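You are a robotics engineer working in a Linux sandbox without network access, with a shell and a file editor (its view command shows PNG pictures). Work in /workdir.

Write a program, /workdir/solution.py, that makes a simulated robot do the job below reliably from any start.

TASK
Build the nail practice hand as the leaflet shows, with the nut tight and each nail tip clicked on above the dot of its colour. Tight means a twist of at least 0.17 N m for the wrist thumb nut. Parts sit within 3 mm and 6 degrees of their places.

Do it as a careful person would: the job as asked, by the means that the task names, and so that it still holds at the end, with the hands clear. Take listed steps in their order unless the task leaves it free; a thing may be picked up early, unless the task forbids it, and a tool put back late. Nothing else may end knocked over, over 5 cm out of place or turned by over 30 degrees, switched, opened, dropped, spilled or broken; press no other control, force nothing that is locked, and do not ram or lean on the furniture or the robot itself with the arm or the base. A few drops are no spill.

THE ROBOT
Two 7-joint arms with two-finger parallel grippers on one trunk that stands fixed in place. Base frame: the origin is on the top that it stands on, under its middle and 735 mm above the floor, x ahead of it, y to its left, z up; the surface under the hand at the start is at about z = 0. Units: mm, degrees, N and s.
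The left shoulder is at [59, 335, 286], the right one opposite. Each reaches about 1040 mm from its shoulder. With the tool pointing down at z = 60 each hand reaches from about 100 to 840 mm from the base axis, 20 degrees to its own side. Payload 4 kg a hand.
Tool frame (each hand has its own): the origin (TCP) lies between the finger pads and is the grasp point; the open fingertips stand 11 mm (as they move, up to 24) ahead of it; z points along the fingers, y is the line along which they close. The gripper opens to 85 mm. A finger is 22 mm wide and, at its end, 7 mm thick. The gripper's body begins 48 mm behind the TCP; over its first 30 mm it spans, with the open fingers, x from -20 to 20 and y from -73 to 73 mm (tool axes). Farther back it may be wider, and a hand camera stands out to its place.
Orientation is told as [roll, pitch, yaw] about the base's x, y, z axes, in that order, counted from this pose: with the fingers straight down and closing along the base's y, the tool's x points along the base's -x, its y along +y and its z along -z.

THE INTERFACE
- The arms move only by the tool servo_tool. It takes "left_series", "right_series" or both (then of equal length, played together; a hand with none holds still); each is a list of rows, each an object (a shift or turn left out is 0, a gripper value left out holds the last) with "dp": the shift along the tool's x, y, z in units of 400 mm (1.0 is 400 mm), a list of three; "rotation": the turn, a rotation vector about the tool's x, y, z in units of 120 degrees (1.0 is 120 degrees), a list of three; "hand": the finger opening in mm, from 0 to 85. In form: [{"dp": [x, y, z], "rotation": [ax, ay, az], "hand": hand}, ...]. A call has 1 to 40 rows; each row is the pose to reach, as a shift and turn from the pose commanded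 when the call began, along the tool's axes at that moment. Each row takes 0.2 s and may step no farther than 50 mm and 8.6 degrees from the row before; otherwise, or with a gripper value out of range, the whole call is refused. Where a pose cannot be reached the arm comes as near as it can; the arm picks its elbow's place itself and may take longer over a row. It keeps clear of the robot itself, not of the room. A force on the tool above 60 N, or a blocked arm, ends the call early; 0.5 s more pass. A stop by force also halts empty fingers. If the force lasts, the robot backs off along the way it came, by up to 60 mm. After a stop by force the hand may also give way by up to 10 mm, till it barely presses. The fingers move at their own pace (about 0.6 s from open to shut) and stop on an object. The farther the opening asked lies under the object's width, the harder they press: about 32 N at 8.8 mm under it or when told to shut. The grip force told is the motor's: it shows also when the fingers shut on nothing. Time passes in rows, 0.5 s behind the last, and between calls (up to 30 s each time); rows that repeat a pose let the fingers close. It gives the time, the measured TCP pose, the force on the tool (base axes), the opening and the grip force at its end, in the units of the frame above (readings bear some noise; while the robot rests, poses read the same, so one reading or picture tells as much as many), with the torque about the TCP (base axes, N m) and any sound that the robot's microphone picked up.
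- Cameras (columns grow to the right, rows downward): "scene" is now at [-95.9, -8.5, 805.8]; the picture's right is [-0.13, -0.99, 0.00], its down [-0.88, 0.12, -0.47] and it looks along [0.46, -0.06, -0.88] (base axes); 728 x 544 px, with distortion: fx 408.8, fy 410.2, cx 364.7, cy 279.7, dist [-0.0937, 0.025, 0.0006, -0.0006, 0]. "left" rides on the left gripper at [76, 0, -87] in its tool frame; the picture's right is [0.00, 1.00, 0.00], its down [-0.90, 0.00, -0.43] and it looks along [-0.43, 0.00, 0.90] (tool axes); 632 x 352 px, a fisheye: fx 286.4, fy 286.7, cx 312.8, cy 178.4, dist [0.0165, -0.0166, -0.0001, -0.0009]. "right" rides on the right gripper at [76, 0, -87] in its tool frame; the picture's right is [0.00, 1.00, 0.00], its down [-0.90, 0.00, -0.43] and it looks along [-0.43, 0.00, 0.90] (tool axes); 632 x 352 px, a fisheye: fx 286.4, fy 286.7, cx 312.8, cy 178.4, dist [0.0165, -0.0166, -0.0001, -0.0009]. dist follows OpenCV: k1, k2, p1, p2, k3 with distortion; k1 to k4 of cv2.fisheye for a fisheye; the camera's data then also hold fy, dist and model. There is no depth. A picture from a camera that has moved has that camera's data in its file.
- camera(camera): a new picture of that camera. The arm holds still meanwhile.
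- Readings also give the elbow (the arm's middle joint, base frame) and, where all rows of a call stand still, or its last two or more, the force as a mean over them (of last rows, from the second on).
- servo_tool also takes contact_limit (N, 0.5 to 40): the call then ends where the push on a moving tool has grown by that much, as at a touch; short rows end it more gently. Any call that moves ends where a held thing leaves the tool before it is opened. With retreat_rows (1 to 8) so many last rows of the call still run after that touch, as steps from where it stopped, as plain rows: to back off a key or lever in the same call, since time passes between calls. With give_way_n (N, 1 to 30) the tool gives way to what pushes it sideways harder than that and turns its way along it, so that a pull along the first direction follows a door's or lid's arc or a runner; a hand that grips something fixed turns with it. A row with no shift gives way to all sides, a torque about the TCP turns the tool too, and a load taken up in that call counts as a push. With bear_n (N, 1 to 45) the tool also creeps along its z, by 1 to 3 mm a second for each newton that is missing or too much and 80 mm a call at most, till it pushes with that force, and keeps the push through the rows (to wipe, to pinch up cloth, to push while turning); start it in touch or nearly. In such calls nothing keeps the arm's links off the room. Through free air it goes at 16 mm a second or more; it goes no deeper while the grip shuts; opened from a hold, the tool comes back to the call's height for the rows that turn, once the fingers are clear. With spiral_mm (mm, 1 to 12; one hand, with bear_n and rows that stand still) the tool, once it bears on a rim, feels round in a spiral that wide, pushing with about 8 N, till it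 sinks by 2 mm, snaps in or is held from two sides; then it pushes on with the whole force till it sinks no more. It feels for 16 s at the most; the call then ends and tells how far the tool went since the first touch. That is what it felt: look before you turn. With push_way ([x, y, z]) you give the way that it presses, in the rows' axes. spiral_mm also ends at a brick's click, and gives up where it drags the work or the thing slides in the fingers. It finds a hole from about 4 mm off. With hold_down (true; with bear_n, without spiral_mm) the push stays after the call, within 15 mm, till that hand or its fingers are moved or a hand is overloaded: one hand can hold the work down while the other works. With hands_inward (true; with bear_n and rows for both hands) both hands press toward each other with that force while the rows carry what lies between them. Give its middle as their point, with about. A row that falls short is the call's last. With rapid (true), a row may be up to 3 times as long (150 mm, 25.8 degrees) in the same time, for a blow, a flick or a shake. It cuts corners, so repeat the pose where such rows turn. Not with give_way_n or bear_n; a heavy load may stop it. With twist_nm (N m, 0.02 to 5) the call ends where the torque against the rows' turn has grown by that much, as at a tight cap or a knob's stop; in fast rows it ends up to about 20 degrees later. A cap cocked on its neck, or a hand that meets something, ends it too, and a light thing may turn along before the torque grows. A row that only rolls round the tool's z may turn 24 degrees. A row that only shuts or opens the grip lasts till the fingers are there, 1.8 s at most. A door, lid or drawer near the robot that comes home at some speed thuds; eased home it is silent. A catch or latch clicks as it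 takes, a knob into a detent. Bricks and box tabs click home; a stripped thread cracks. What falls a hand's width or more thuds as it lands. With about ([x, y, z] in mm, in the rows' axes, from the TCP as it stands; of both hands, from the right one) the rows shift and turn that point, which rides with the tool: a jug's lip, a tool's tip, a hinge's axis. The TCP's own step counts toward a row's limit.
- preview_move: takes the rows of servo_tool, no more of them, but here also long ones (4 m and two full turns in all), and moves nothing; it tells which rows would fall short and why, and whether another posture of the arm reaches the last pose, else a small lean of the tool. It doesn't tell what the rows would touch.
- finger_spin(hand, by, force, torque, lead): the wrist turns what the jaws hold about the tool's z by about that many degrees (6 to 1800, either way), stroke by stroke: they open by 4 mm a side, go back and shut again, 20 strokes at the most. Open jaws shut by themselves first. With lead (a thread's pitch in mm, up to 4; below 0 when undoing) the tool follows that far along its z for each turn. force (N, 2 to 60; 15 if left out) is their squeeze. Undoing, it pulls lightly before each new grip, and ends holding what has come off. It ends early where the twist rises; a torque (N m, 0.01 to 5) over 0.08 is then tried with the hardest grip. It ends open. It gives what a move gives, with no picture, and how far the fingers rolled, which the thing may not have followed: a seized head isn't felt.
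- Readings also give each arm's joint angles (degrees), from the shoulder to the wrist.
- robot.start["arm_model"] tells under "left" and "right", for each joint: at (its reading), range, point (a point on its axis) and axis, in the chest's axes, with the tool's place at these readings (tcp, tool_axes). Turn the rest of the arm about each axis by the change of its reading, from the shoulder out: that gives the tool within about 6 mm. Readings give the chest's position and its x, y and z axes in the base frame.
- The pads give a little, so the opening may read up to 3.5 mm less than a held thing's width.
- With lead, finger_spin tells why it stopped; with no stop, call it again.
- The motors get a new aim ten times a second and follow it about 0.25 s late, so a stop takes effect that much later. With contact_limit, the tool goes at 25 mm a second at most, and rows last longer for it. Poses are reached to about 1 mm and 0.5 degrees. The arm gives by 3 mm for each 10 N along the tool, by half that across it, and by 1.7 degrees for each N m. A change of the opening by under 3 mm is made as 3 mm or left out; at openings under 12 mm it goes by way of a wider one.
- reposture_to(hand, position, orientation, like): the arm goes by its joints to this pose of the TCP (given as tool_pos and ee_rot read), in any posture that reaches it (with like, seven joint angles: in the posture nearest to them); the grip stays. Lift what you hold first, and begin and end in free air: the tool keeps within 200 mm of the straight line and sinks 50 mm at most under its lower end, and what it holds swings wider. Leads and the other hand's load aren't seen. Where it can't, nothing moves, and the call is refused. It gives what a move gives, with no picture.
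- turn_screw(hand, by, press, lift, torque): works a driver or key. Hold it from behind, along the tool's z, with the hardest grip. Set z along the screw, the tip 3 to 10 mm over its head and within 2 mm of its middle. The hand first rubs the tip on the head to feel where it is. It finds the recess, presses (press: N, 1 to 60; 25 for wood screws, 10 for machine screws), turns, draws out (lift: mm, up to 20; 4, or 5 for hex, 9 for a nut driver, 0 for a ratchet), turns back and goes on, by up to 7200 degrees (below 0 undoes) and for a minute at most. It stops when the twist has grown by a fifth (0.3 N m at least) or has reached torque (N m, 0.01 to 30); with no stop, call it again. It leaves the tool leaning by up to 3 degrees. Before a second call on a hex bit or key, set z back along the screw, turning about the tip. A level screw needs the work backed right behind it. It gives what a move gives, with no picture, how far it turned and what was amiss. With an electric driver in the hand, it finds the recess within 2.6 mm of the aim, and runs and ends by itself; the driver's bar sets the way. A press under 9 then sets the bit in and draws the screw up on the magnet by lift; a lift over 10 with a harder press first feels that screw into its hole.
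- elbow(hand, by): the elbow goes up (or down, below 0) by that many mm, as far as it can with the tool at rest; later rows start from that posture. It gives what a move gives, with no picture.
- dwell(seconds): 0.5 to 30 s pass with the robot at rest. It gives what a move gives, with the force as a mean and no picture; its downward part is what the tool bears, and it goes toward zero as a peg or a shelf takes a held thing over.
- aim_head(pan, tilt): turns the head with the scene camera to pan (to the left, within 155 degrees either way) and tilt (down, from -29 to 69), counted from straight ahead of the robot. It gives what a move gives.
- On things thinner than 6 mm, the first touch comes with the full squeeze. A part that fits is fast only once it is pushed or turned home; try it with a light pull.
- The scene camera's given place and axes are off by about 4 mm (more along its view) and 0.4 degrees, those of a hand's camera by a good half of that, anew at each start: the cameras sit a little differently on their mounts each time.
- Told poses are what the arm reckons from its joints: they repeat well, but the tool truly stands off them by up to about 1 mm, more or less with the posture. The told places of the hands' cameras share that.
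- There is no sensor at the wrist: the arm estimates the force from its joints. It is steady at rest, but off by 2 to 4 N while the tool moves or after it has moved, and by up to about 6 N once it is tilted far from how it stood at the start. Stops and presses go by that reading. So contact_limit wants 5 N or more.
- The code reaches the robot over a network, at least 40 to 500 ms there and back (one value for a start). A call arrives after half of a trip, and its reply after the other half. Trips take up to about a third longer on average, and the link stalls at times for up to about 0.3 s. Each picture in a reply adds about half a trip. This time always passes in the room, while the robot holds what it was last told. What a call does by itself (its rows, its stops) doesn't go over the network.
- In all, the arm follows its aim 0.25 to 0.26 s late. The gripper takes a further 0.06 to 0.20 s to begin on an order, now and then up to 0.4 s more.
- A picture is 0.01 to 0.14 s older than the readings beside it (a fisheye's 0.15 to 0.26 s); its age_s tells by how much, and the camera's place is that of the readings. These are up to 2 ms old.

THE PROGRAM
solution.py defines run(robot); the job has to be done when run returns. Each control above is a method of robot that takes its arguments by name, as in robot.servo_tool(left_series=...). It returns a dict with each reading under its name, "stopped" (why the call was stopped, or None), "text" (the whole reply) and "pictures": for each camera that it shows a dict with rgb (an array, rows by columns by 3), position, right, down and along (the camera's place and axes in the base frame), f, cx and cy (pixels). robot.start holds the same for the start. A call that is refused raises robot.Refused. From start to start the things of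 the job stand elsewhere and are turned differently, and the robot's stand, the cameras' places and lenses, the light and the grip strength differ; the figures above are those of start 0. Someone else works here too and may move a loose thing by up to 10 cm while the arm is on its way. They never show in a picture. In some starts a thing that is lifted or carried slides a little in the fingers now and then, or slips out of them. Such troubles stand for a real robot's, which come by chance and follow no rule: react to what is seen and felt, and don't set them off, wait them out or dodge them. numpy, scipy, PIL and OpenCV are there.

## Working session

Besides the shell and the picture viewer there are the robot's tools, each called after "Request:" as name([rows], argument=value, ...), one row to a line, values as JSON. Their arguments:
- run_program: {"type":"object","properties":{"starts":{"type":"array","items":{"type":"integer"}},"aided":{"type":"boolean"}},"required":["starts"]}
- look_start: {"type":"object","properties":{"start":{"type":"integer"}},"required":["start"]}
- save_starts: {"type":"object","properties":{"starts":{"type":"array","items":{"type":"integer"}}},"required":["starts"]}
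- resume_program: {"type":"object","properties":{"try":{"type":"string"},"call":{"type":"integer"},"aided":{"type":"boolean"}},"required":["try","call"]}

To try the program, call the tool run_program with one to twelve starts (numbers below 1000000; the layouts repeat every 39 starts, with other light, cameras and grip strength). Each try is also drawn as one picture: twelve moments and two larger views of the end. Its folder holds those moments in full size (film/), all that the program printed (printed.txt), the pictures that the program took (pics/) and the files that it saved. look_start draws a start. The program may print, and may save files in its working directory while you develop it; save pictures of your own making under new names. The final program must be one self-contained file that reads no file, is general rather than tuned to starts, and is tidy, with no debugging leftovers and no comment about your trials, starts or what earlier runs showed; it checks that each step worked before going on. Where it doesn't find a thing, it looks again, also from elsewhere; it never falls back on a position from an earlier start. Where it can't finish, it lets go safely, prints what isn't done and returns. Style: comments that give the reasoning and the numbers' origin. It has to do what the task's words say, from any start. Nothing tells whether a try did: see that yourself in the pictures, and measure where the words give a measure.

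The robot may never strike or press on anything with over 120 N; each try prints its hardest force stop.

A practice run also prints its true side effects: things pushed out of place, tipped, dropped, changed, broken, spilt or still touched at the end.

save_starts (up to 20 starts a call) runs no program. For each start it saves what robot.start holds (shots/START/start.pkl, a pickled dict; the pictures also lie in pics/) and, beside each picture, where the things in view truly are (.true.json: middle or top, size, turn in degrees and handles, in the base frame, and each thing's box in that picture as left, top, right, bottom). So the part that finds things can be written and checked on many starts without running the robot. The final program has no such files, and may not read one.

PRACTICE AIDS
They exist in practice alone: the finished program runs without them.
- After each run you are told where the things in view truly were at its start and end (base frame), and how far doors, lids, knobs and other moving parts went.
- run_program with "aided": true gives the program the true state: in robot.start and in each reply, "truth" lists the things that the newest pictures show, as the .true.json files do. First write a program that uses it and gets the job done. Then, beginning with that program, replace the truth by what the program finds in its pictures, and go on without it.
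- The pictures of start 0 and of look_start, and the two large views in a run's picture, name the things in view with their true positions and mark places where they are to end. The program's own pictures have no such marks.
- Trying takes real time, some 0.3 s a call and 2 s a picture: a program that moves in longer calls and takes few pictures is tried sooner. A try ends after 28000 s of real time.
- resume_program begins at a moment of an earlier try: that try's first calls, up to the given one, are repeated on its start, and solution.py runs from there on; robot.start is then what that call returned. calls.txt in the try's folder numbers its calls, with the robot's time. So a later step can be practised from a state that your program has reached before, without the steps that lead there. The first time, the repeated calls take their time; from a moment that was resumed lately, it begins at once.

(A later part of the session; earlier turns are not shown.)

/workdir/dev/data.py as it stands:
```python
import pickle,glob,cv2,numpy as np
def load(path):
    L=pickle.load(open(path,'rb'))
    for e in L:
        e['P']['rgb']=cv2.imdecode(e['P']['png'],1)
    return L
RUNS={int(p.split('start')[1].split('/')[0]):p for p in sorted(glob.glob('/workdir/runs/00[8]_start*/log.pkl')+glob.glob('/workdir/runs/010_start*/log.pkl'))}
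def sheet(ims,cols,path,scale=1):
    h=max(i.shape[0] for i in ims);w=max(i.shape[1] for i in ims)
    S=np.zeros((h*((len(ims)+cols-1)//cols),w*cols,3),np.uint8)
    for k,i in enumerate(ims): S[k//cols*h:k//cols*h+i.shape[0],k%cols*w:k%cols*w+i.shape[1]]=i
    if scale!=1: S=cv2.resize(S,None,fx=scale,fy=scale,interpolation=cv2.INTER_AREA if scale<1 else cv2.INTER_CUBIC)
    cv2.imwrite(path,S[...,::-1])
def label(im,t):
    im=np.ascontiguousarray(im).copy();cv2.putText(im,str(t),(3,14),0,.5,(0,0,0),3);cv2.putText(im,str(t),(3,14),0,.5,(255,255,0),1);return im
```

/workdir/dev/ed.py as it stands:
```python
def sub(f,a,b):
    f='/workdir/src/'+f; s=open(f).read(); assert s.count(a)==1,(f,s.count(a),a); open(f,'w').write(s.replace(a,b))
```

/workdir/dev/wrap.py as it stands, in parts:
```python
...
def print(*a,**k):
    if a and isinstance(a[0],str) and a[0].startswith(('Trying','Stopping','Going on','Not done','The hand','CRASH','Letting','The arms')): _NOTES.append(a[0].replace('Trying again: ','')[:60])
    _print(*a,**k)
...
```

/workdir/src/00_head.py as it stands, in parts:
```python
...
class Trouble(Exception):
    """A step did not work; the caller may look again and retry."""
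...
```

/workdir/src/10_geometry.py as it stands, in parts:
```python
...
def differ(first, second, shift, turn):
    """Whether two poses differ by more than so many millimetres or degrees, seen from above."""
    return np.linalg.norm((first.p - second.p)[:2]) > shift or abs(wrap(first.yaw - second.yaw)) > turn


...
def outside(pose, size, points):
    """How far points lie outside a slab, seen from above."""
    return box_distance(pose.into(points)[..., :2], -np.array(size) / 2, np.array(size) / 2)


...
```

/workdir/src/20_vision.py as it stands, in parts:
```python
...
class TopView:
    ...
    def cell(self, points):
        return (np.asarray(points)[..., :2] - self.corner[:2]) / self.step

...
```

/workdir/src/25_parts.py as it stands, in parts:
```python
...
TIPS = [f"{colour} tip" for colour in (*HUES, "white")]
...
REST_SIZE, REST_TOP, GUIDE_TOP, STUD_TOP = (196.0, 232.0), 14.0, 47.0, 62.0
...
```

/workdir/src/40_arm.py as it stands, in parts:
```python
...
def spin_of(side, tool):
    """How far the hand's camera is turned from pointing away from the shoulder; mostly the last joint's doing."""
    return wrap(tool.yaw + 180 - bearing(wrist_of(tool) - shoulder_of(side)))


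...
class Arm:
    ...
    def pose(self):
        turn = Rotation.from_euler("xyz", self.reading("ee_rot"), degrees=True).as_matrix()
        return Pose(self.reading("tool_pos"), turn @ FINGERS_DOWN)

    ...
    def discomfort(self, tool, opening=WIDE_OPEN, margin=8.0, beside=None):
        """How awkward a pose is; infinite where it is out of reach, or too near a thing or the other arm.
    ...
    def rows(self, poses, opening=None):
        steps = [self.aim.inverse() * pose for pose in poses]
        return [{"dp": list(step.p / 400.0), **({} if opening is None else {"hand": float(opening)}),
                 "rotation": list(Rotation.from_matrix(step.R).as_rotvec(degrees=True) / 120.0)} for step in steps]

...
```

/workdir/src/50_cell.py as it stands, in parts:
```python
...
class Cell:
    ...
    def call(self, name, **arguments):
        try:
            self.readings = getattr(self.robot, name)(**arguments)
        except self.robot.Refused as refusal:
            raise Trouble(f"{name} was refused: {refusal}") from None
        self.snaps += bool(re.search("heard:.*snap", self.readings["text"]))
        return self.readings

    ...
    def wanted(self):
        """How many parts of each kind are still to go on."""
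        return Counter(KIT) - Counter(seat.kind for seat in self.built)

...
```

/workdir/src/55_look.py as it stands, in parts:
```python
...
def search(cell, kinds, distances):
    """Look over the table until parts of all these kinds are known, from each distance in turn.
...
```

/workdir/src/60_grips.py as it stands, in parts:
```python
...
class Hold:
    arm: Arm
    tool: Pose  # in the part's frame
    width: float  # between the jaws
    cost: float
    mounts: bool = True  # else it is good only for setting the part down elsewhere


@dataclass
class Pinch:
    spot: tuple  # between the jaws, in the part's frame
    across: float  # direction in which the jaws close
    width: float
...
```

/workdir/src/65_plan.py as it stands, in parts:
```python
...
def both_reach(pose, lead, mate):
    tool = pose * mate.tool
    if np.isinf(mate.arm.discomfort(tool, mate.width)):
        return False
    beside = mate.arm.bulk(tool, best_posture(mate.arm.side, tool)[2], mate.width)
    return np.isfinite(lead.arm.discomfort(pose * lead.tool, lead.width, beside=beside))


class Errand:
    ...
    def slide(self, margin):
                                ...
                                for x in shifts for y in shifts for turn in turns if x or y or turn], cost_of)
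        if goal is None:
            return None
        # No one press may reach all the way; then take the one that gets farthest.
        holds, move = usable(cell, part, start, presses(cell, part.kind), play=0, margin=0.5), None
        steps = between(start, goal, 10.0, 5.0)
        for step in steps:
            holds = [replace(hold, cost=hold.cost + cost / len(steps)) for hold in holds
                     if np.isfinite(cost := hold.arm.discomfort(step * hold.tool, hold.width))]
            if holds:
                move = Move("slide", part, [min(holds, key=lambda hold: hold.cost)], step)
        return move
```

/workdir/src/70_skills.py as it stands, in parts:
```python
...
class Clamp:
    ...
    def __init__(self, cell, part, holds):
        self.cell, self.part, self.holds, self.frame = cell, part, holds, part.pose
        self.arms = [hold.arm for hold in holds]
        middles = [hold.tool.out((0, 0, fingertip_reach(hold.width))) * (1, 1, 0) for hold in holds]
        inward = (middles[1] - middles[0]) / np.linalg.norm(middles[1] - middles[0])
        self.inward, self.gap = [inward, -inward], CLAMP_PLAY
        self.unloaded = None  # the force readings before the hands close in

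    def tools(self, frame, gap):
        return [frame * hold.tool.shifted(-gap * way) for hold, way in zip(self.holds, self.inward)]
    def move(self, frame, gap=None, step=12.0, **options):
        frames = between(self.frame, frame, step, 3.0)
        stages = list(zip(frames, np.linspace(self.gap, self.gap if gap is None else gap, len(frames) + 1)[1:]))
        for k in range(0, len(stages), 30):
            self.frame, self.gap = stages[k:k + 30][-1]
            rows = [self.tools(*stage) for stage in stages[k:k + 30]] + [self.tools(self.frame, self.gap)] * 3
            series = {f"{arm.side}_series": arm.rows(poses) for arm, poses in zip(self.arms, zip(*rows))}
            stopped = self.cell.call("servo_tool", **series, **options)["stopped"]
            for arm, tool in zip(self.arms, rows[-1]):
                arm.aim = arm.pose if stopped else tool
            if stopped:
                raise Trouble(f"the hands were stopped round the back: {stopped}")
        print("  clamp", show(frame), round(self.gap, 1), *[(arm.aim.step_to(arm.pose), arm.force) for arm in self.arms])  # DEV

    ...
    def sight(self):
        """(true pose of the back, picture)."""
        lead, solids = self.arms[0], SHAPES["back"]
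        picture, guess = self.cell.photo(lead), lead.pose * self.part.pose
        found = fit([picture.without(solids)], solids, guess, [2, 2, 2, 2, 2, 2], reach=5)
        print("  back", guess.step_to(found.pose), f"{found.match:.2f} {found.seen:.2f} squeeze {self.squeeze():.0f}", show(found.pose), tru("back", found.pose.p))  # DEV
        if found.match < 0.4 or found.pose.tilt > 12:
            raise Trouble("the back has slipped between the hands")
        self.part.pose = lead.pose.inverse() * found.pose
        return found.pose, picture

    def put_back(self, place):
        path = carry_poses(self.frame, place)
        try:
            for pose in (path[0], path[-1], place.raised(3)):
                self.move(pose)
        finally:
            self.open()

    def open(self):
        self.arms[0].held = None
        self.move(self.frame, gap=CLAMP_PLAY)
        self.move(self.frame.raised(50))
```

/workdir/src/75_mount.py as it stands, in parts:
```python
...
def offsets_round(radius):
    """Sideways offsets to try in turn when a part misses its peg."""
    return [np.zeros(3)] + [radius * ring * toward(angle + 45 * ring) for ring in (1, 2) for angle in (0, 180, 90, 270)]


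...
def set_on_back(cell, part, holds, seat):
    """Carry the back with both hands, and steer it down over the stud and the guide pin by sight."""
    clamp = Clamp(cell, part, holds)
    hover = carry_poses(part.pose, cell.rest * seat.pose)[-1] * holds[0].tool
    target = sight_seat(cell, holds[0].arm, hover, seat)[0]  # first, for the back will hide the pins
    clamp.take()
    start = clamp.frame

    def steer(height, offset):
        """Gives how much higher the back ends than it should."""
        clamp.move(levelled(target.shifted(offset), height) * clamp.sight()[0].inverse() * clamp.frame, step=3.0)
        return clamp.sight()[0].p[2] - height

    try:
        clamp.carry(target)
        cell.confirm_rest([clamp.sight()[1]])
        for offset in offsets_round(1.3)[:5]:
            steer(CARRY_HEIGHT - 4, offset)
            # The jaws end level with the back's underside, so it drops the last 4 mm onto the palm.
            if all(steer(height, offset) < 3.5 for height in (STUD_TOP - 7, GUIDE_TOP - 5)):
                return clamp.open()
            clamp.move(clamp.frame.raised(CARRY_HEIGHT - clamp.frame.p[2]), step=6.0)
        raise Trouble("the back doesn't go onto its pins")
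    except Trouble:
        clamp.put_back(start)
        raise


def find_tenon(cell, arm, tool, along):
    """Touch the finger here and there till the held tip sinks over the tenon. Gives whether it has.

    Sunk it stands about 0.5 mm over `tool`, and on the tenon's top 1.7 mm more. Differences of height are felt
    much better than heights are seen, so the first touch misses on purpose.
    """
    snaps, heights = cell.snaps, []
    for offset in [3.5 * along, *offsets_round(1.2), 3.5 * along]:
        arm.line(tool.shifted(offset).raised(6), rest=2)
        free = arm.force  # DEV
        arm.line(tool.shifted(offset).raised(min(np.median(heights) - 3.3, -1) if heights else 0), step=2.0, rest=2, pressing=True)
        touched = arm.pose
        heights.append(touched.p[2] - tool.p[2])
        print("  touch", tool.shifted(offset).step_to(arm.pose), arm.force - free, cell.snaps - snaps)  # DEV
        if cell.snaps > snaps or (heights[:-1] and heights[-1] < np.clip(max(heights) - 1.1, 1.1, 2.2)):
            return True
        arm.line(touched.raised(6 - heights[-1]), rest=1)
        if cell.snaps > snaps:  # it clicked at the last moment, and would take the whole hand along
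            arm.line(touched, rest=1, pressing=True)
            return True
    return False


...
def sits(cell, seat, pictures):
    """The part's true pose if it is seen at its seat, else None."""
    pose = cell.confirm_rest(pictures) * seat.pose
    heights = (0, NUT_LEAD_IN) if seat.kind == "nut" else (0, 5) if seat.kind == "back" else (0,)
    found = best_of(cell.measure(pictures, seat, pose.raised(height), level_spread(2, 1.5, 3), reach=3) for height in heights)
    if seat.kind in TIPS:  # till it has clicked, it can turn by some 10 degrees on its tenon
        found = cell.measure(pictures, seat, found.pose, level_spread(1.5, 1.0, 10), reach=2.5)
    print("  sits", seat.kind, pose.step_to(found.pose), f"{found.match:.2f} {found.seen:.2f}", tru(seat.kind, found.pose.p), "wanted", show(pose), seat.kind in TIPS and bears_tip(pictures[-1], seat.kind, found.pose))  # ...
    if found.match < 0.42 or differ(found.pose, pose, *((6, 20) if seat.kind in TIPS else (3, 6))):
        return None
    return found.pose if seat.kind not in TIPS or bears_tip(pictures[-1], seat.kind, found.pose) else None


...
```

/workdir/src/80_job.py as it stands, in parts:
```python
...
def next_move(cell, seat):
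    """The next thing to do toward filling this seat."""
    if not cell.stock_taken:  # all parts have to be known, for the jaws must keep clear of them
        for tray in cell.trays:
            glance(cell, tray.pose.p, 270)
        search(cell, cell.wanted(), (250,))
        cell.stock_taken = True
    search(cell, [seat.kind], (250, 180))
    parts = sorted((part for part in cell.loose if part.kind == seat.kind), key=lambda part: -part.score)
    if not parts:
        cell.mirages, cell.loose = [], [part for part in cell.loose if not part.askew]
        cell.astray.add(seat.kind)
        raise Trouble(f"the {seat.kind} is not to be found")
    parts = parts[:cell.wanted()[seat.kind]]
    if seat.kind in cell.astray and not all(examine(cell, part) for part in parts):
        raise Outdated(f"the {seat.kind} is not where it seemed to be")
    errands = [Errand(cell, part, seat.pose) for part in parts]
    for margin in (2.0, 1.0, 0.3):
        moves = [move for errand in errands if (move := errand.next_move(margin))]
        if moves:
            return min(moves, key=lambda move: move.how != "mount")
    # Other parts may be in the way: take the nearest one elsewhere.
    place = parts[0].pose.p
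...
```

```bash
cd /workdir && cat > dev/_a.py <<'E'
import sys
from lib import *
run=sys.argv[1]; a,b=int(sys.argv[2]),int(sys.argv[3])
L=pickle.load(open(f'/workdir/runs/{run}/log.pkl','rb'))
last=None;t=0
for i,(n,k,r) in enumerate(L):
    t=r.get('t',t)
    for T in r.get('truth') or []:
        if T['name']=='practice hand rest' and a<=i<=b:
            cur=(round(T['centre'][0],1),round(T['centre'][1],1),round(T['yaw'],1))
            if last is None or abs(cur[0]-last[0])>0.6 or abs(cur[2]-last[2])>0.4:
                print(i,n,round(t),cur); last=cur
E
cd dev && python3 _a.py 032_start42 0 2000 | head -70
```

```text
0 start 0 (554.0, 59.0, 4.0)
1324 servo_tool 2992 (553.0, 60.0, 4.0)
1339 servo_tool 3014 (552.0, 60.0, 4.0)
1349 servo_tool 3034 (552.0, 60.0, 3.0)
1361 servo_tool 3068 (551.0, 60.0, 3.0)
1395 servo_tool 3122 (550.0, 59.0, 3.0)
1412 servo_tool 3147 (549.0, 59.0, 2.0)
1429 servo_tool 3172 (548.0, 59.0, 2.0)
1466 servo_tool 3254 (547.0, 59.0, 2.0)
1483 servo_tool 3277 (547.0, 59.0, 1.0)
1484 servo_tool 3278 (546.0, 59.0, 1.0)
1490 servo_tool 3296 (545.0, 59.0, 1.0)
1495 servo_tool 3308 (544.0, 59.0, 0.0)
1503 servo_tool 3322 (543.0, 59.0, 0.0)
1514 servo_tool 3339 (542.0, 58.0, 0.0)
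1518 servo_tool 3361 (541.0, 58.0, -1.0)
1525 servo_tool 3374 (540.0, 58.0, -1.0)
1535 servo_tool 3391 (539.0, 58.0, -2.0)
1547 servo_tool 3408 (538.0, 58.0, -2.0)
1556 servo_tool 3422 (537.0, 58.0, -2.0)
1560 elbow 3430 (537.0, 58.0, -3.0)
1566 servo_tool 3437 (536.0, 58.0, -3.0)
1572 servo_tool 3449 (535.0, 58.0, -3.0)
1579 servo_tool 3464 (534.0, 58.0, -3.0)
1580 servo_tool 3466 (534.0, 58.0, -4.0)
1589 servo_tool 3479 (533.0, 58.0, -4.0)
1599 servo_tool 3492 (532.0, 58.0, -4.0)
1603 servo_tool 3502 (532.0, 58.0, -5.0)
1605 elbow 3507 (531.0, 58.0, -5.0)
1618 servo_tool 3524 (530.0, 58.0, -5.0)
1624 servo_tool 3541 (529.0, 58.0, -5.0)
1625 servo_tool 3542 (529.0, 58.0, -6.0)
1629 servo_tool 3556 (528.0, 58.0, -6.0)
1636 servo_tool 3568 (527.0, 58.0, -6.0)
1642 servo_tool 3582 (526.0, 58.0, -7.0)
1652 servo_tool 3597 (525.0, 59.0, -7.0)
1658 servo_tool 3625 (523.0, 59.0, -8.0)
1669 servo_tool 3641 (522.0, 59.0, -8.0)
1676 servo_tool 3654 (521.0, 59.0, -9.0)
1683 servo_tool 3668 (520.0, 59.0, -9.0)
1694 servo_tool 3683 (519.0, 59.0, -9.0)
1699 servo_tool 3688 (519.0, 59.0, -10.0)
1710 servo_tool 3705 (518.0, 59.0, -10.0)
```

```bash
cd /workdir && grep -n -E "^(==|-- )" runs/032_start42/printed.txt | awk '$NF>1150 && $NF<1500' | cut -c1-150; cat > dev/_b.py <<'E'
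import sys,glob,pickle,os
import numpy as np
for d in sorted(glob.glob('/workdir/runs/0[23]*_start*')):
    try: L=pickle.load(open(d+'/log.pkl','rb'))
    except Exception: continue
    seq=[];t=0
    for i,(n,k,r) in enumerate(L):
        t=r.get('t',t)
        for T in r.get('truth') or []:
            if T['name']=='practice hand rest': seq.append((t,T['centre'][0],T['centre'][1],T['yaw'],i))
    if len(seq)<5: continue
    s=np.array(seq); dd=np.hypot(np.diff(s[:,1]),np.diff(s[:,2]))
    small=s[1:][(dd>0.5)&(dd<3)]
    print(os.path.basename(d),len(L),'small steps',len(small), 'net',(s[-1,1:4]-s[0,1:4]), small[:3,4].astype(int) if len(small) else '')
E
python3 dev/_b.py 2>&1 | awk '$5>3' 
```

```text
550:-- slide white tip [('left', [-104.0, 0.0])] [276.6  48.8   4. ] yaw -104.4 tilt 0.0 1173
560:-- mount white tip [('right', [-15.0, 0.0])] None 1194
583:== pink tip 1235
584:-- mount pink tip [('left', [-98.0, 0.0])] None 1235
605:-- mount pink tip [('left', [-94.0, 0.0])] None 1282
636:-- mount pink tip [('right', [86.0, 0.0])] None 1366
667:-- mount pink tip [('right', [88.0, 0.0])] None 1448
685:== purple tip 1486
686:-- mount purple tip [('left', [10.0, 0.0])] None 1486
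692:-- mount purple tip [('left', [-168.0, 0.0])] None 1498
032_start42 1716 small steps 39 net [-36.   0. -14.] [ 975 1324 1339]
```

```bash
cd /workdir && sed -n 583,684p runs/032_start42/printed.txt | grep -v -E "^  (stock|located|colour|ways|at grip|tray|rest)" | cut -c1-190
```

```text
== pink tip 1235
-- mount pink tip [('left', [-98.0, 0.0])] None 1235
  ground -1.1 [-0.3  0.5  2.4] 4.4
  gripped 14.0 30.6 [-0.8  0.3  0.   0.  -0.   0.2] 0.84
DROP pink tip 1254 [472.1 -45.   92. ]
Trying again: the pink tip has slipped out of the jaws.
survey 0.94 {'rest': ('[552.2  56.2  -0. ] yaw 4.0 tilt 0.0', np.float64(0.77)), 'green tray': ('[836.2 -56.9   0. ] yaw 1.5 tilt 0.0', np.float64(0.91)), 'grey tray': ('[260.1 -36.5  -0.1] 
  sits pink tip [  0.3   3.5   0.6  -0.    0.  -11.5] 0.49 1.00 T[323, -122] z4 yaw 177 tilt 0 wanted [562.8 -27.4  36.7] yaw 10.2 tilt 0.0 False
search pink tip 250 [480. -60.   0.] 741
search pink tip 250 [ 570. -120.    0.] 663
search pink tip 250 [450.  60.   0.] 632
  examined pink tip [ 322.1 -121.7    4.2] yaw 176.3 tilt 0.0 0.98 1.00 0.73 level 0.98 0.73 T[323, -122] z4 yaw 177 tilt 0
-- mount pink tip [('left', [-94.0, 0.0])] None 1282
  ground 0.2 [-1.   1.4  3.5] 4.0
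  gripped 14.0 31.3 [-0.8 -0.2 -0.   0.  -0.   0.5] 0.89
  base long finger [ 0.7 -0.3  0.3 -0.  -0.   0.3] 0.93 0.54 T[557, 15] z26 yaw 10 tilt 0 [556.2  14.7  26.1] yaw 10.5 tilt 0.0
  in hand [-0.8 -0.8  0. ] [ 0.  -0.  -0.1] 0.85 0.49 0.44 [561.9 -26.8  69.9] yaw 9.9 tilt 0.0 T[562, -28] z70 yaw 10 tilt 0
  in hand [-0.8 -0.9  0. ] [ 0.  -0.2 -0.3] 0.89 0.49 0.41 [561.8 -26.8  69.9] yaw 9.7 tilt 0.2 T[562, -28] z70 yaw 10 tilt 0
  touch [-0.1 -1.3  1.3 -0.1 -0.1  0.2] [ 0.8 -1.1  3.5] 0
  touch [-0.7  1.8  1.4  0.3  0.2  0.3] [-4.2  3.8  7.2] 0
  touch [ 1.3 -0.6  3.2  0.1 -0.  -0.2] [-1.6  1.2  8.1] 0
  touch [ 1.2 -0.1  3.3 -0.3 -0.1 -0.1] [0.1 1.1 6.5] 0
  touch [ 1.4  0.1  3.4  0.  -0.3 -0.1] [0.  0.9 5.8] 0
  touch [ 1.2 -0.4  3.3 -0.1 -0.  -0.1] [0.  0.8 6.2] 0
  touch [ 1.3 -0.3  3.7 -0.1 -0.  -0.1] [-0.8  1.2  6.5] 0
  touch [ 1.4  0.1  3.1 -0.  -0.  -0.1] [-0.4  1.2  6.5] 0
  touch [ 1.3 -0.3  3.9 -0.1 -0.2  0.3] [-0.5  0.9  6.7] 0
  touch [ 1.  -0.   4.1 -0.1 -0.2  0.3] [0.3 0.9 7.1] 0
  touch [ 1.1 -0.5  3.8 -0.1 -0.2  0.3] [-0.6  1.5  6.9] 0
Trying again: the pink tip finds no tenon, and may be the wrong way round.
  in hand [2.4 0.5 0. ] [-0. -0. -0.] 0.80 0.50 0.51 [ 321.9 -119.7   44.2] yaw -3.5 tilt 0.2 T[323, -119] z44 yaw 176 tilt 1
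  in hand [2.5 0.7 0. ] [-0.  -0.1  0.2] 0.82 0.49 0.49 [ 321.7 -119.6   44.2] yaw -3.3 tilt 0.2 T[323, -119] z44 yaw 176 tilt 1
survey 0.94 {'rest': ('[549.5  56.   -0. ] yaw 3.1 tilt 0.0', np.float64(0.8)), 'green tray': ('[836.4 -56.9   0. ] yaw 1.6 tilt 0.0', np.float64(0.93)), 'grey tray': ('[260.  -36.6  -0.1] y
  sits pink tip [-1.5  2.2  0.5 -0.  -0.  -5.4] 0.42 1.00 T[323, -122] z4 yaw 176 tilt 0 wanted [558.6 -28.   36.7] yaw 9.2 tilt 0.0 False
  examined pink tip [ 321.9 -122.1    4.4] yaw -4.4 tilt 0.0 0.83 1.00 0.32 level 0.84 0.32 T[323, -122] z4 yaw 176 tilt 0
-- mount pink tip [('right', [86.0, 0.0])] None 1366
  ground 0.5 [-1.2 -2.3  7. ] 4.0
  gripped 14.0 30.9 [ 0.   0.3 -0.  -0.  -0.  -0.6] 0.84
  base long finger [-3.1  1.5  0.5 -0.  -0.   1.4] 0.82 0.51 T[548, 16] z26 yaw 10 tilt 2 [548.   16.1  26.7] yaw 10.5 tilt 0.0
  in hand [-0.5 -0.3  0. ] [ 0. -0. -0.] 0.77 0.53 0.52 [558.3 -27.7  70.1] yaw 9.3 tilt 0.4 T[559, -28] z69 yaw -171 tilt 0
  in hand [-0.6 -0.3  0. ] [-0.  -0.2 -0. ] 0.81 0.51 0.51 [558.2 -27.7  70.2] yaw 9.3 tilt 0.3 T[559, -28] z69 yaw -171 tilt 0
  touch [ 0.6  0.6  4.   0.  -0.2 -0. ] [-1.1 -0.7  6.3] 0
  touch [ 1.5  0.2  2.9  0.1 -0.3 -0. ] [-1.3 -0.7  6.6] 0
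  touch [ 0.9  0.4  2.9 -0.1 -0.1  0.1] [0.3 0.1 5.9] 0
  touch [ 1.5  0.3  3.3  0.1 -0.3  0.1] [-1.4  0.3  6.6] 0
  touch [ 1.4 -0.1  2.9 -0.  -0.3  0.1] [-1.3 -1.3  6.6] 0
  touch [ 1.4  0.   3.5 -0.  -0.3 -0. ] [-0.4 -0.8  7.2] 0
  touch [ 1.1  0.6  2.8 -0.1 -0.2  0.1] [-1.1 -1.2  6.4] 0
  touch [ 1.4  0.7  3.1  0.1 -0.3  0.1] [-0.4  0.   6.1] 0
  touch [ 0.7  0.7  3.5  0.2  0.  -0.4] [-0.6 -0.3  6.6] 0
  touch [ 0.8  0.5  3.6  0.1 -0.2 -0. ] [-0.2 -0.9  7.3] 0
  touch [ 1.3  0.3  3.8  0.1 -0.1 -0.1] [-0.7 -0.8  7.8] 0
Trying again: the pink tip finds no tenon, and may be the wrong way round.
  in hand [0.2 0.5 0. ] [-0. -0.  0.] 0.88 0.49 0.39 [ 322.8 -121.9   44.1] yaw 177.0 tilt 0.2 T[323, -122] z44 yaw 177 tilt 0
  in hand [0.2 0.6 0. ] [-0.1 -0.3  0.1] 0.90 0.49 0.38 [ 322.9 -121.9   44.2] yaw 177.1 tilt 0.1 T[323, -122] z44 yaw 177 tilt 0
  [1427] servo_tool stopped in row 5 (right hand): the force on the tool changed by as much as was asked; the commanded pose now lies on the row's line, as far along as the tool got
survey 0.94 {'rest': ('[546.   55.6  -0. ] yaw 1.6 tilt 0.0', np.float64(0.79)), 'green tray': ('[836.4 -56.9   0. ] yaw 1.6 tilt 0.0', np.float64(0.93)), 'grey tray': ('[260.  -36.6  -0.1] 
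  sits pink tip [-1.2 -2.2  0.1  0.  -0.   8.7] 0.35 1.00 T[322, -122] z4 yaw 178 tilt 0 wanted [553.4 -28.5  36.7] yaw 7.8 tilt 0.0 False
  examined pink tip [ 321.2 -122.     4.3] yaw 177.6 tilt 0.0 0.97 1.00 0.72 level 0.97 0.73 T[322, -122] z4 yaw 178 tilt 0
-- mount pink tip [('right', [88.0, 0.0])] None 1448
  ground 0.4 [-1.7 -0.6  7.2] 4.0
  gripped 14.0 30.7 [ 0.3  0.3 -0.  -0.  -0.  -0.1] 0.93
  base long finger [-3.2  1.7  0.3 -0.  -0.   1.2] 0.91 0.49 T[544, 16] z26 yaw 9 tilt 2 [543.2  15.8  26.7] yaw 8.9 tilt 0.0
  in hand [-0.2  0.6  0. ] [-0.  -0.  -0.2] 0.88 0.50 0.40 [553.3 -28.9  70.2] yaw 7.6 tilt 0.0 T[554, -29] z70 yaw 8 tilt 0
  in hand [-0.2  0.6  0. ] [-0.  -0.2 -0.4] 0.86 0.52 0.41 [553.3 -29.   70.2] yaw 7.3 tilt 0.2 T[554, -29] z70 yaw 8 tilt 0
  touch [ 1.6  0.3  3.5  0.  -0.3  0.4] [-1.3 -0.5  5.9] 0
  touch [ 0.8  0.1  1.6  0.1 -0.2  0.4] [-0.3 -0.1  4.7] 0
  push [551.3 -25.   62.6] [-1.5 -0.4  7.3] 0
  [1481] servo_tool heard: snap
  push [551.1 -25.4  61.3] [-3.1 -2.7 13.2] 1
  sits pink tip [-2.   0.7  2.3  0.   0.  -1.1] 0.66 1.00 T[549, -27] z38 yaw 7 tilt 2 wanted [550.6 -28.9  36.7] yaw 7.2 tilt 0.0 True
```

```bash
cd /workdir && cat > dev/_b.py <<'E'
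import glob,re,numpy as np,collections
seqs=[]
for f in sorted(glob.glob('/workdir/runs/0[23]*_start*/printed.txt')):
    if int(f.split('/')[3][:3])<26: continue
    cur=[];kind=None;base=None
    for l in open(f):
        if l.startswith('  base'): base=l.split('[')[0][7:].strip()
        if l.startswith('  touch'):
            v=[float(x) for x in re.findall(r'-?\d+\.?\d*',l)]
            cur.append(v)
        elif cur and not l.startswith('  ['):
            seqs.append((f.split('/')[3],base,np.array(cur)));cur=[]
print(len(seqs),collections.Counter(len(s[2]) for s in seqs))
for b in ('thumb','finger','long finger','little finger'):
    S=[s[2] for s in seqs if s[1]==b]
    h=np.array([s[0,2] for s in S]);d=np.array([s[0,2]-s[-1,2] for s in S if len(s)>1 and len(s)<11])
    print(b,len(S),'first',np.percentile(h,[0,10,50,90,100]).round(1),'drop',np.percentile(d,[0,10,50,90,100]).round(1))
print([ (s[0],s[2][:,2].round(1).tolist()) for s in seqs if s[2][0,2]<1.9 or len(s[2])>3][:20])
E
python3 dev/_b.py
```

```text
56 Counter({2: 51, 11: 2, 3: 1, 5: 1, 6: 1})
thumb 12 first [0.7 1.2 2.  2.4 2.7] drop [0.4 1.3 1.8 1.8 1.9]
finger 22 first [0.3 0.9 2.2 2.8 3. ] drop [0.1 1.5 1.7 1.9 2.1]
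long finger 12 first [1.3 1.4 2.3 3.5 4. ] drop [1.5 1.5 1.6 1.9 1.9]
little finger 10 first [1.8 1.9 2.6 2.9 3. ] drop [-0.1  1.3  1.8  2.6  2.8]
[('026_start0', [0.7, -0.9]), ('026_start0', [1.3, 2.7, 1.2]), ('026_start20', [1.2, 0.8]), ('026_start20', [1.5, -0.0]), ('031_start1', [1.3, -0.6]), ('031_start1', [2.0, 1.9, 1.9, 2.2, 0.3]), ('031_start1', [1.8, -0.1]), ('031_start15', [0.3, -1.6]), ('031_start15', [0.6, -1.0]), ('031_start22', [1.8, -0.0]), ('031_start22', [1.3, -0.2]), ('031_start5', [1.8, 1.6, 2.0, 1.6, 3.2, 1.9]), ('032_start42', [1.3, 1.4, 3.2, 3.3, 3.4, 3.3, 3.7, 3.1, 3.9, 4.1, 3.8]), ('032_start42', [4.0, 2.9, 2.9, 3.3, 2.9, 3.5, 2.8, 3.1, 3.5, 3.6, 3.8]), ('032_start42', [1.8, 0.2]), ('032_start48', [0.9, -1.2])]
```

```bash
cd /workdir && grep -h -E "^  \[[0-9]+\]" runs/03*/printed.txt | sed -E 's/^  \[[0-9]+\] //; s/-?[0-9]+(\.[0-9]+)?/N/g' | cut -c1-210 | sort | uniq -c | sort -rn | head -14; grep -n -A14 "^-- mount back" runs/032_start42/printed.txt | grep -E "clamp|back|\[6|\[7" | head -5 | cut -c1-200; cat dev/t_route.py | head -50
```

```text
    155 servo_tool stopped in row N (right hand): the force on the tool changed by as much as was asked; the commanded pose now lies on the row's line, as far along as the tool got
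     50 servo_tool stopped in row N (left hand): the force on the tool changed by as much as was asked; the commanded pose now lies on the row's line, as far along as the tool got
     36 servo_tool heard: snap
     18 finger_spin fingers rolled: N / strokes: N
      9 finger_spin fingers rolled: N / strokes: N / stopped: the twist at the wrist rose to the torque asked for
      7 servo_tool stopped in row N (left hand): the held thing left the tool; the commanded pose is now the measured one
      7 servo_tool right hand out of reach, approached as far as the arm can: row N (row N: joint N at its end (N is at the shoulder); short by N mm and N degrees)
      4 servo_tool stopped in row N (right hand): the held thing left the tool; the commanded pose is now the measured one
      2 servo_tool right hand out of reach, approached as far as the arm can: row N (row N: joint N, N at its end (N is at the shoulder); short by N mm and N degrees)
      1 servo_tool right hand out of reach, approached as far as the arm can: row N (row N: the arm would meet the other arm; short by N mm and N degrees)
276:-- mount back [('left', [-78.0, 15.0]), ('right', [-78.0, -10.0])] None 647
278-  stock [('back', [768.0, -65.0], 0.93)] dropped []
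279-  located back [768.  -64.6   3.4] yaw 114.3 tilt 0.0 0.87 0.96 0.45 T[769, -65] z4 yaw 114 tilt 0
280-  clamp [768.  -64.6  17.4] yaw 114.3 tilt 0.0 7.0 (array([-0.2,  0.2, -0.5,  0.2,  0.1, -0. ]), array([-0.7,  0.1,  0.3])) (array([-0.4,  0.1,  0.3,  0. , -0.1,  0.1]), array([-0.3, -1.8,  0.4]))
281-  clamp [768.  -64.6   3.4] yaw 114.3 tilt 0.0 7.0 (array([ 0.1,  0.3, -0.5,  0.1,  0.1, -0. ]), array([-0.4,  0.9,  0.5])) (array([ 0.2, -0.2,  0.4,  0. , -0.1,  0.1]), array([ 0.2, -1.3,  1.3]))
from lay import *
import sys
# kinematic stand-in for the robot: checks that plans and routes exist
class Kin:
    class Refused(Exception): pass
    def __init__(s,start): s.r={k:v for k,v in start.items() if k!='pictures'};s.r['text']='';s.r['stopped']=None;s.rows=0;s.calls=0;s.worst=99
    def servo_tool(s,**kw):
        s.calls+=1
        for arm in s.cell.arms:
            rows=kw.get(arm.side+'_series')
            if not rows: continue
            base=arm.aim;prev=base;s.rows+=len(rows);assert len(rows)<=40
            for r in rows:
                p=base*Pose(np.array(r['dp'])*400,Rotation.from_rotvec(np.array(r['rotation'])*120,degrees=True).as_matrix())
                d=prev.step_to(p);assert np.linalg.norm(d[:3])<=50 and np.linalg.norm(d[3:])<=8.6,d;prev=p
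            s.put(arm,p,rows[-1].get('hand'))
        return s.r
    def put(s,arm,p,hand=None):
        k=arm.side;s.r[k+'_tool_pos']=p.p;s.r[k+'_ee_rot']=Rotation.from_matrix(p.R@FINGERS_DOWN).as_euler('xyz',degrees=True)
        b=best_posture(k,p)
        if b: s.r[k+'_joint angles']=b[1];s.r[k+'_elbow']=b[2]
        if hand is not None: s.r[k+'_opening']=hand
    def elbow(s,**kw): return s.r
    def reposture_to(s,**kw): raise SystemExit('reposture')
def hs(h,pose):
    t=pose*h.tool;return f"{h.arm.side[0]}({heading_and_lean(t)[0]:.0f},{heading_and_lean(t)[1]:.0f},r{np.degrees(np.arcsin(t.R[2,1])):.0f})"
_connect=connect;STAT=[]
def connect(a,b,f):
    t=time.time();r=_connect(a,b,f);STAT.append((time.time()-t,len(r) if r else 0));return r
import lib;lib.connect=connect
for n in map(int,sys.argv[1:]):
    cell=layout(n);K=cell.robot=Kin(cell.robot.start);K.cell=cell;cell.readings=K.r;cell.photo=lambda arm:None;STAT.clear()
    t0=time.time();print('==',n,len(cell.loose),flush=True);S=seats_for(['red tip','white tip','pink tip','purple tip','teal tip'])
    for arm in cell.arms: arm.line(arm.pose.raised(PARK_HEIGHT-arm.pose.p[2]))
    for arm in cell.arms: arm.park()
    for tray in cell.trays: cell.look_at(tray.pose.p,270)
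    for seat in S:
        kind=seat.kind;c=[p for p in cell.loose if p.kind==kind]
        if not c: cell.built.append(seat);continue
        part=c[0];msg=[];t1=time.time();E=Errand(cell,part,seat.pose)
        try:
          for k in range(8):
            for margin in (2.0,1.0,0.3):
                m=E.next_move(margin)
                if m: break
            if not m:
                for o in sorted((o for o in cell.loose if o is not part and np.linalg.norm(o.pose.p-part.pose.p)<280),key=lambda o:np.linalg.norm(o.pose.p-part.pose.p)):
                    m=Errand(cell,o,next(s for s in S if s.kind==o.kind).pose).stopover(1.0,part.pose.p)
                    if m: break
            if not m: msg.append('STUCK');break
```

```bash
cd /workdir && cat dev/ed.py && cat > dev/_a.py <<'E'
from ed import sub
sub('60_grips.py','''    mounts: bool = True  # else it is good only for setting the part down elsewhere

''','''    mounts: bool = True  # else it is good only for setting the part down elsewhere

    def winds_up(self, pose):
        """Whether the last joint is near its stop with the part at this pose; it can't turn on past it."""
        return abs(spin_of(self.arm.side, pose * self.tool)) > 155

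''')
sub('65_plan.py','''    if np.isinf(mate.arm.discomfort(tool, mate.width)):
        return False''','''    if lead.winds_up(pose) or mate.winds_up(pose) or np.isinf(mate.arm.discomfort(tool, mate.width)):
        return False''')
sub('65_plan.py','''                     if np.isfinite(cost := hold.arm.discomfort(step * hold.tool, hold.width))]''','''                     if np.isfinite(cost := hold.arm.discomfort(step * hold.tool, hold.width)) and not hold.winds_up(step)]''')
sub('70_skills.py','''        self.unloaded = None  # the force readings before the hands close in
''','''        self.unloaded = None  # the force readings before the hands close in
        self.fell_short = False
''')
sub('70_skills.py','''            stopped = self.cell.call("servo_tool", **series, **options)["stopped"]
            for arm, tool in zip(self.arms, rows[-1]):''','''            stopped = self.cell.call("servo_tool", **series, **options)["stopped"]
            self.fell_short |= "out of reach" in self.cell.readings["text"]
            for arm, tool in zip(self.arms, rows[-1]):''')
sub('70_skills.py','''        if found.match < 0.4 or found.pose.tilt > 12:
            raise Trouble("the back has slipped between the hands")''','''        if self.fell_short:
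            raise Trouble("an arm doesn't reach all the way with the back")
        if found.match < 0.4 or found.pose.tilt > 12 or differ(found.pose, self.frame, 12, 8):
            raise Trouble("the back has slipped between the hands")''')
sub('75_mount.py','''    except Trouble:
        clamp.put_back(start)''','''    except Trouble:
        for hold in holds:
            hold.arm.setbacks.append((target * hold.tool).R)
        clamp.put_back(start)''')
sub('75_mount.py','''[3.5 * along, *offsets_round(1.2), 3.5 * along]''','''[5 * along, *offsets_round(1.2), 3.5 * along]''')
sub('75_mount.py','''    if found.match < 0.42 or differ(found.pose, pose, *((6, 20) if seat.kind in TIPS else (3, 6))):
        return None''','''    too_high = found.pose.p[2] - pose.p[2] > max(heights) + 3.2  # seated parts are seen up to 2.3 mm high
    if found.match < 0.42 or too_high or differ(found.pose, pose, *((6, 20) if seat.kind in TIPS else (3, 6))):
        return None''')
sub('80_job.py','''    search(cell, [seat.kind], (250, 180))
''','''    count = cell.wanted()[seat.kind]  # two fingers are alike, but one that has fallen may lie in the other's way
    search(cell, [seat.kind] * (count if seat.kind in cell.astray else 1), (250, 180))
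''')
sub('80_job.py','''    parts = parts[:cell.wanted()[seat.kind]]
''','''    parts = [part for part in parts[:count] if outside(cell.rest, REST_SIZE, part.pose.p) < 20] or parts[:count]
''')
E
cd dev && python3 _a.py; cd ..; export OMP_NUM_THREADS=1 OPENBLAS_NUM_THREADS=1; cd dev; (python3 t_route.py $(seq 0 2 25) > ../tmp/r0.txt 2>&1 &) ; (python3 t_route.py $(seq 1 2 25) > ../tmp/r1.txt 2>&1 &); cd ..; awk '/DROP red tip/{f=1} f' runs/032_start46/printed.txt | grep -v -E "^(search|survey|  stock \[\]|  rest|  tray)" | head -24 | cut -c1-200
```

```text
def sub(f,a,b):
    f='/workdir/src/'+f; s=open(f).read(); assert s.count(a)==1,(f,s.count(a),a); open(f,'w').write(s.replace(a,b))
DROP red tip 858 [310.3 -66.4  81.2]
Trying again: the red tip has slipped out of the jaws.
  sits red tip [ 2.2  1.1  0.1 -0.   0.  -4.8] 0.34 1.00 T[316, -20] z2 yaw 44 tilt 90 wanted [317.3 142.3  36.6] yaw -35.1 tilt 0.0 False
  stock [('purple tip', [321.0, -148.0], 0.94), ('pink tip', [314.0, 14.0], 0.86)] dropped []
  fallen? red tip [314.5 -17.6   6.9] yaw -43.4 tilt 0.0 0.57
  examined red tip [314.2 -17.8   8.3] yaw -44.0 tilt 0.0 0.54 1.00 -0.00 level 0.47 -0.14 T[316, -20] z2 yaw 44 tilt 90
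  stock [('pink tip', [314.0, 14.0], 0.88)] dropped []
  fallen? red tip [317.2 -23.2  -2.6] yaw 127.2 tilt 0.0 0.73
  examined red tip [314.5 -17.9   9. ] yaw 128.0 tilt 0.0 0.56 1.00 0.04 level 0.43 -0.19 T[316, -20] z2 yaw 44 tilt 90
  examined red tip [314.4 -17.8   9.5] yaw 128.1 tilt 0.0 0.52 1.00 0.01 level 0.43 -0.17 T[316, -20] z2 yaw 44 tilt 90
Planning anew: the red tip is not where it seemed to be.
  stock [('purple tip', [321.0, -148.0], 0.94), ('teal tip', [254.0, -222.0], 0.88), ('pink tip', [315.0, 14.0], 0.86)] dropped []
  fallen? red tip [314.3 -17.7  -1.1] yaw -42.4 tilt 0.0 0.60
  stock [('teal tip', [255.0, -222.0], 0.95), ('pink tip', [315.0, 14.0], 0.9), ('white tip', [207.0, 38.0], 0.73)] dropped []
  fallen? red tip [312.9 -18.2  13.2] yaw 125.8 tilt 0.0 0.58
  stock [('purple tip', [320.0, -148.0], 0.94)] dropped []
  stock [('purple tip', [321.0, -148.0], 0.96), ('pink tip', [315.0, 14.0], 0.89), ('teal tip', [254.0, -222.0], 0.82)] dropped []
  stock [('teal tip', [255.0, -222.0], 0.95), ('white tip', [208.0, 37.0], 0.89), ('pink tip', [315.0, 13.0], 0.88)] dropped []
  stock [('pink tip', [314.0, 13.0], 0.9), ('white tip', [208.0, 37.0], 0.74)] dropped []
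  stock [('purple tip', [321.0, -148.0], 0.95), ('pink tip', [315.0, 13.0], 0.89)] dropped []
  fallen? red tip [314.2 -27.3  -2.9] yaw -46.3 tilt 0.0 0.79
  examined red tip [314.8 -18.    9.2] yaw -44.3 tilt 0.0 0.54 1.00 0.01 level 0.40 -0.23 T[316, -20] z2 yaw 44 tilt 90
  fallen? red tip [315.4 -15.1  11.8] yaw -41.1 tilt 0.0 0.59
  stock [('purple tip', [320.0, -148.0], 0.95), ('red tip', [311.0, -15.0], 0.92), ('pink tip', [314.0, 14.0], 0.88)] dropped []
```

```bash
cd /workdir && sleep 200; cat tmp/r0.txt tmp/r1.txt | grep -c "^=="; grep -h -E "STUCK|Trouble|Error|NO ROUTE" tmp/r0.txt tmp/r1.txt | head; grep -h -E "^ *back" tmp/r0.txt tmp/r1.txt | cut -c1-150 | head -30
```

```text
23
```

```bash
cd /workdir && sleep 45; cat tmp/r0.txt tmp/r1.txt | grep -c "^=="; grep -h -c -E "STUCK|FAIL|Trouble|Error|NO ROUTE" tmp/r0.txt tmp/r1.txt; head -12 tmp/r0.txt | cut -c1-200; pgrep -f t_route
```

```text
25
0
0
== 0 13
   | palm | slide  r(-10,30,r0) [0, 0, 45] | take 7 l(-55,30,r0) turn 59 | 3s
   | back | 1view | slide  r(34,40,r0) [-124, 40, -60] | 1view | take 5 r(124,-0,r20) l(124,-20,r0) turn -45 | 12s
   | nut | carry  l(13,20,r0) [-443, -104, -13] | take 0 l(0,0,r0) turn 4 | 7s
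   | teal tip | 1view | carry  l(11,-30,r0) [84, 13, -11] | take 0 l(0,0,r0) turn -22 | 2s
   routes 72 via 12 fail 0 max s 0.5 rows 1321 total 28s
== 2 13
   | palm | slide  r(-180,-20,r0) [-13, 0, -15] | take 7 r(-105,-20,r0) turn -166 | 1s
   | back | slide  l(-15,50,r0) [-130, 52, -75] | take 3 r(90,15,r4) l(90,-10,r8) turn -106 | 18s
   | nut | carry  l(109,-20,r0) [-399, -62, -19] | take 0 l(-30,0,r0) turn 119 | 7s
   | white tip | 1view | slide  r(58,0,r0) [-10, 21, 0] | take 2 r(148,0,r0) turn -38 | 1s
   routes 77 via 20 fail 0 max s 0.9 rows 1679 total 34s
4341
```

```bash
cd /workdir && grep -h "routes" tmp/r0.txt tmp/r1.txt | awk '{print $6}' | sort | uniq -c; grep -h "| back" tmp/r0.txt tmp/r1.txt | awk '{n=gsub(/slide/,"slide"); print n}' | sort | uniq -c; grep -n "roll\b\|\.roll\|overturned" src/*.py | grep -v "np.roll\|CLAMP\|pitch" | cut -c1-190
```

```text
     25 0
     24 1
      1 2
src/25_parts.py:129:    roll: float = 0.0  # of a fallen finger or tip about its long axis; the pose leaves this out
src/25_parts.py:132:    def overturned(self):
src/25_parts.py:133:        return abs(self.roll) > 45
src/25_parts.py:137:        self.roll = np.degrees(np.arctan2(-pose.R[2, 0], pose.R[2, 2])) if self.kind in FINGER_SIZES else self.roll
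src/25_parts.py:138:        self.pose = rolled(pose, -self.roll) if self.kind in FINGER_SIZES else pose
src/30_find.py:211:        yield from (rolled(flat(*at_height(cell, FINGER_AXIS), yaw + turn), roll) for turn in (0, 180) for roll in (90, -90))
src/55_look.py:132:    pose = best((part.kind, rolled(pose, roll)) for pose in (part.pose, part.pose * HALF_TURN)
src/55_look.py:133:                for roll in (0, 90, 180, 270))[1].pose
src/55_look.py:157:        part.pose, part.askew, part.roll = levelled(level.pose, ground), False, part.roll * (kind in TIPS)
src/55_look.py:158:        part.roll = part.roll or 180 * shows_socket(pictures, kind, part.pose)
src/60_grips.py:62:# (lean toward the back, roll along its edge): with more, a jaw's corner would ride over the 12 mm edge.
src/60_grips.py:64:                for roll in rolls for side in (1, -1)] + [(0, 0), (10, 0), (20, 0)]
src/60_grips.py:77:    """Holds on an overturned finger or tip, leaning as far as the gripper's bulk allows."""
src/60_grips.py:79:    if abs(part.roll) < 135:  # on its side it is taken by the very end, so that it can fall clear of the lower jaw
src/60_grips.py:80:        spot = 3 * -np.sign(part.roll), FINGER_SIZES[part.kind][0] / 2
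src/60_grips.py:105:        tool = tool.nudged(np.r_[0, 0, 0, roll * toward(normal)])
src/65_plan.py:63:        if part.overturned:  # then it has to be turned over first, and not to reach its seat
src/65_plan.py:73:        if holds and self.part.overturned:
src/70_skills.py:33:    if part.overturned:
src/70_skills.py:36:        part.pose, part.roll = lying, 180
src/70_skills.py:41:    guess = rolled(part.pose, part.roll) if part.kind in FINGER_SIZES else part.pose
src/70_skills.py:87:    if not part.overturned:  # closing shifts and turns the part only toward the middle between the jaws
src/70_skills.py:145:    if not arm.held.overturned:
src/70_skills.py:157:    length, held = np.ptp(points_of(part.kind)[:, 1]), rolled(part.pose, part.roll)
```

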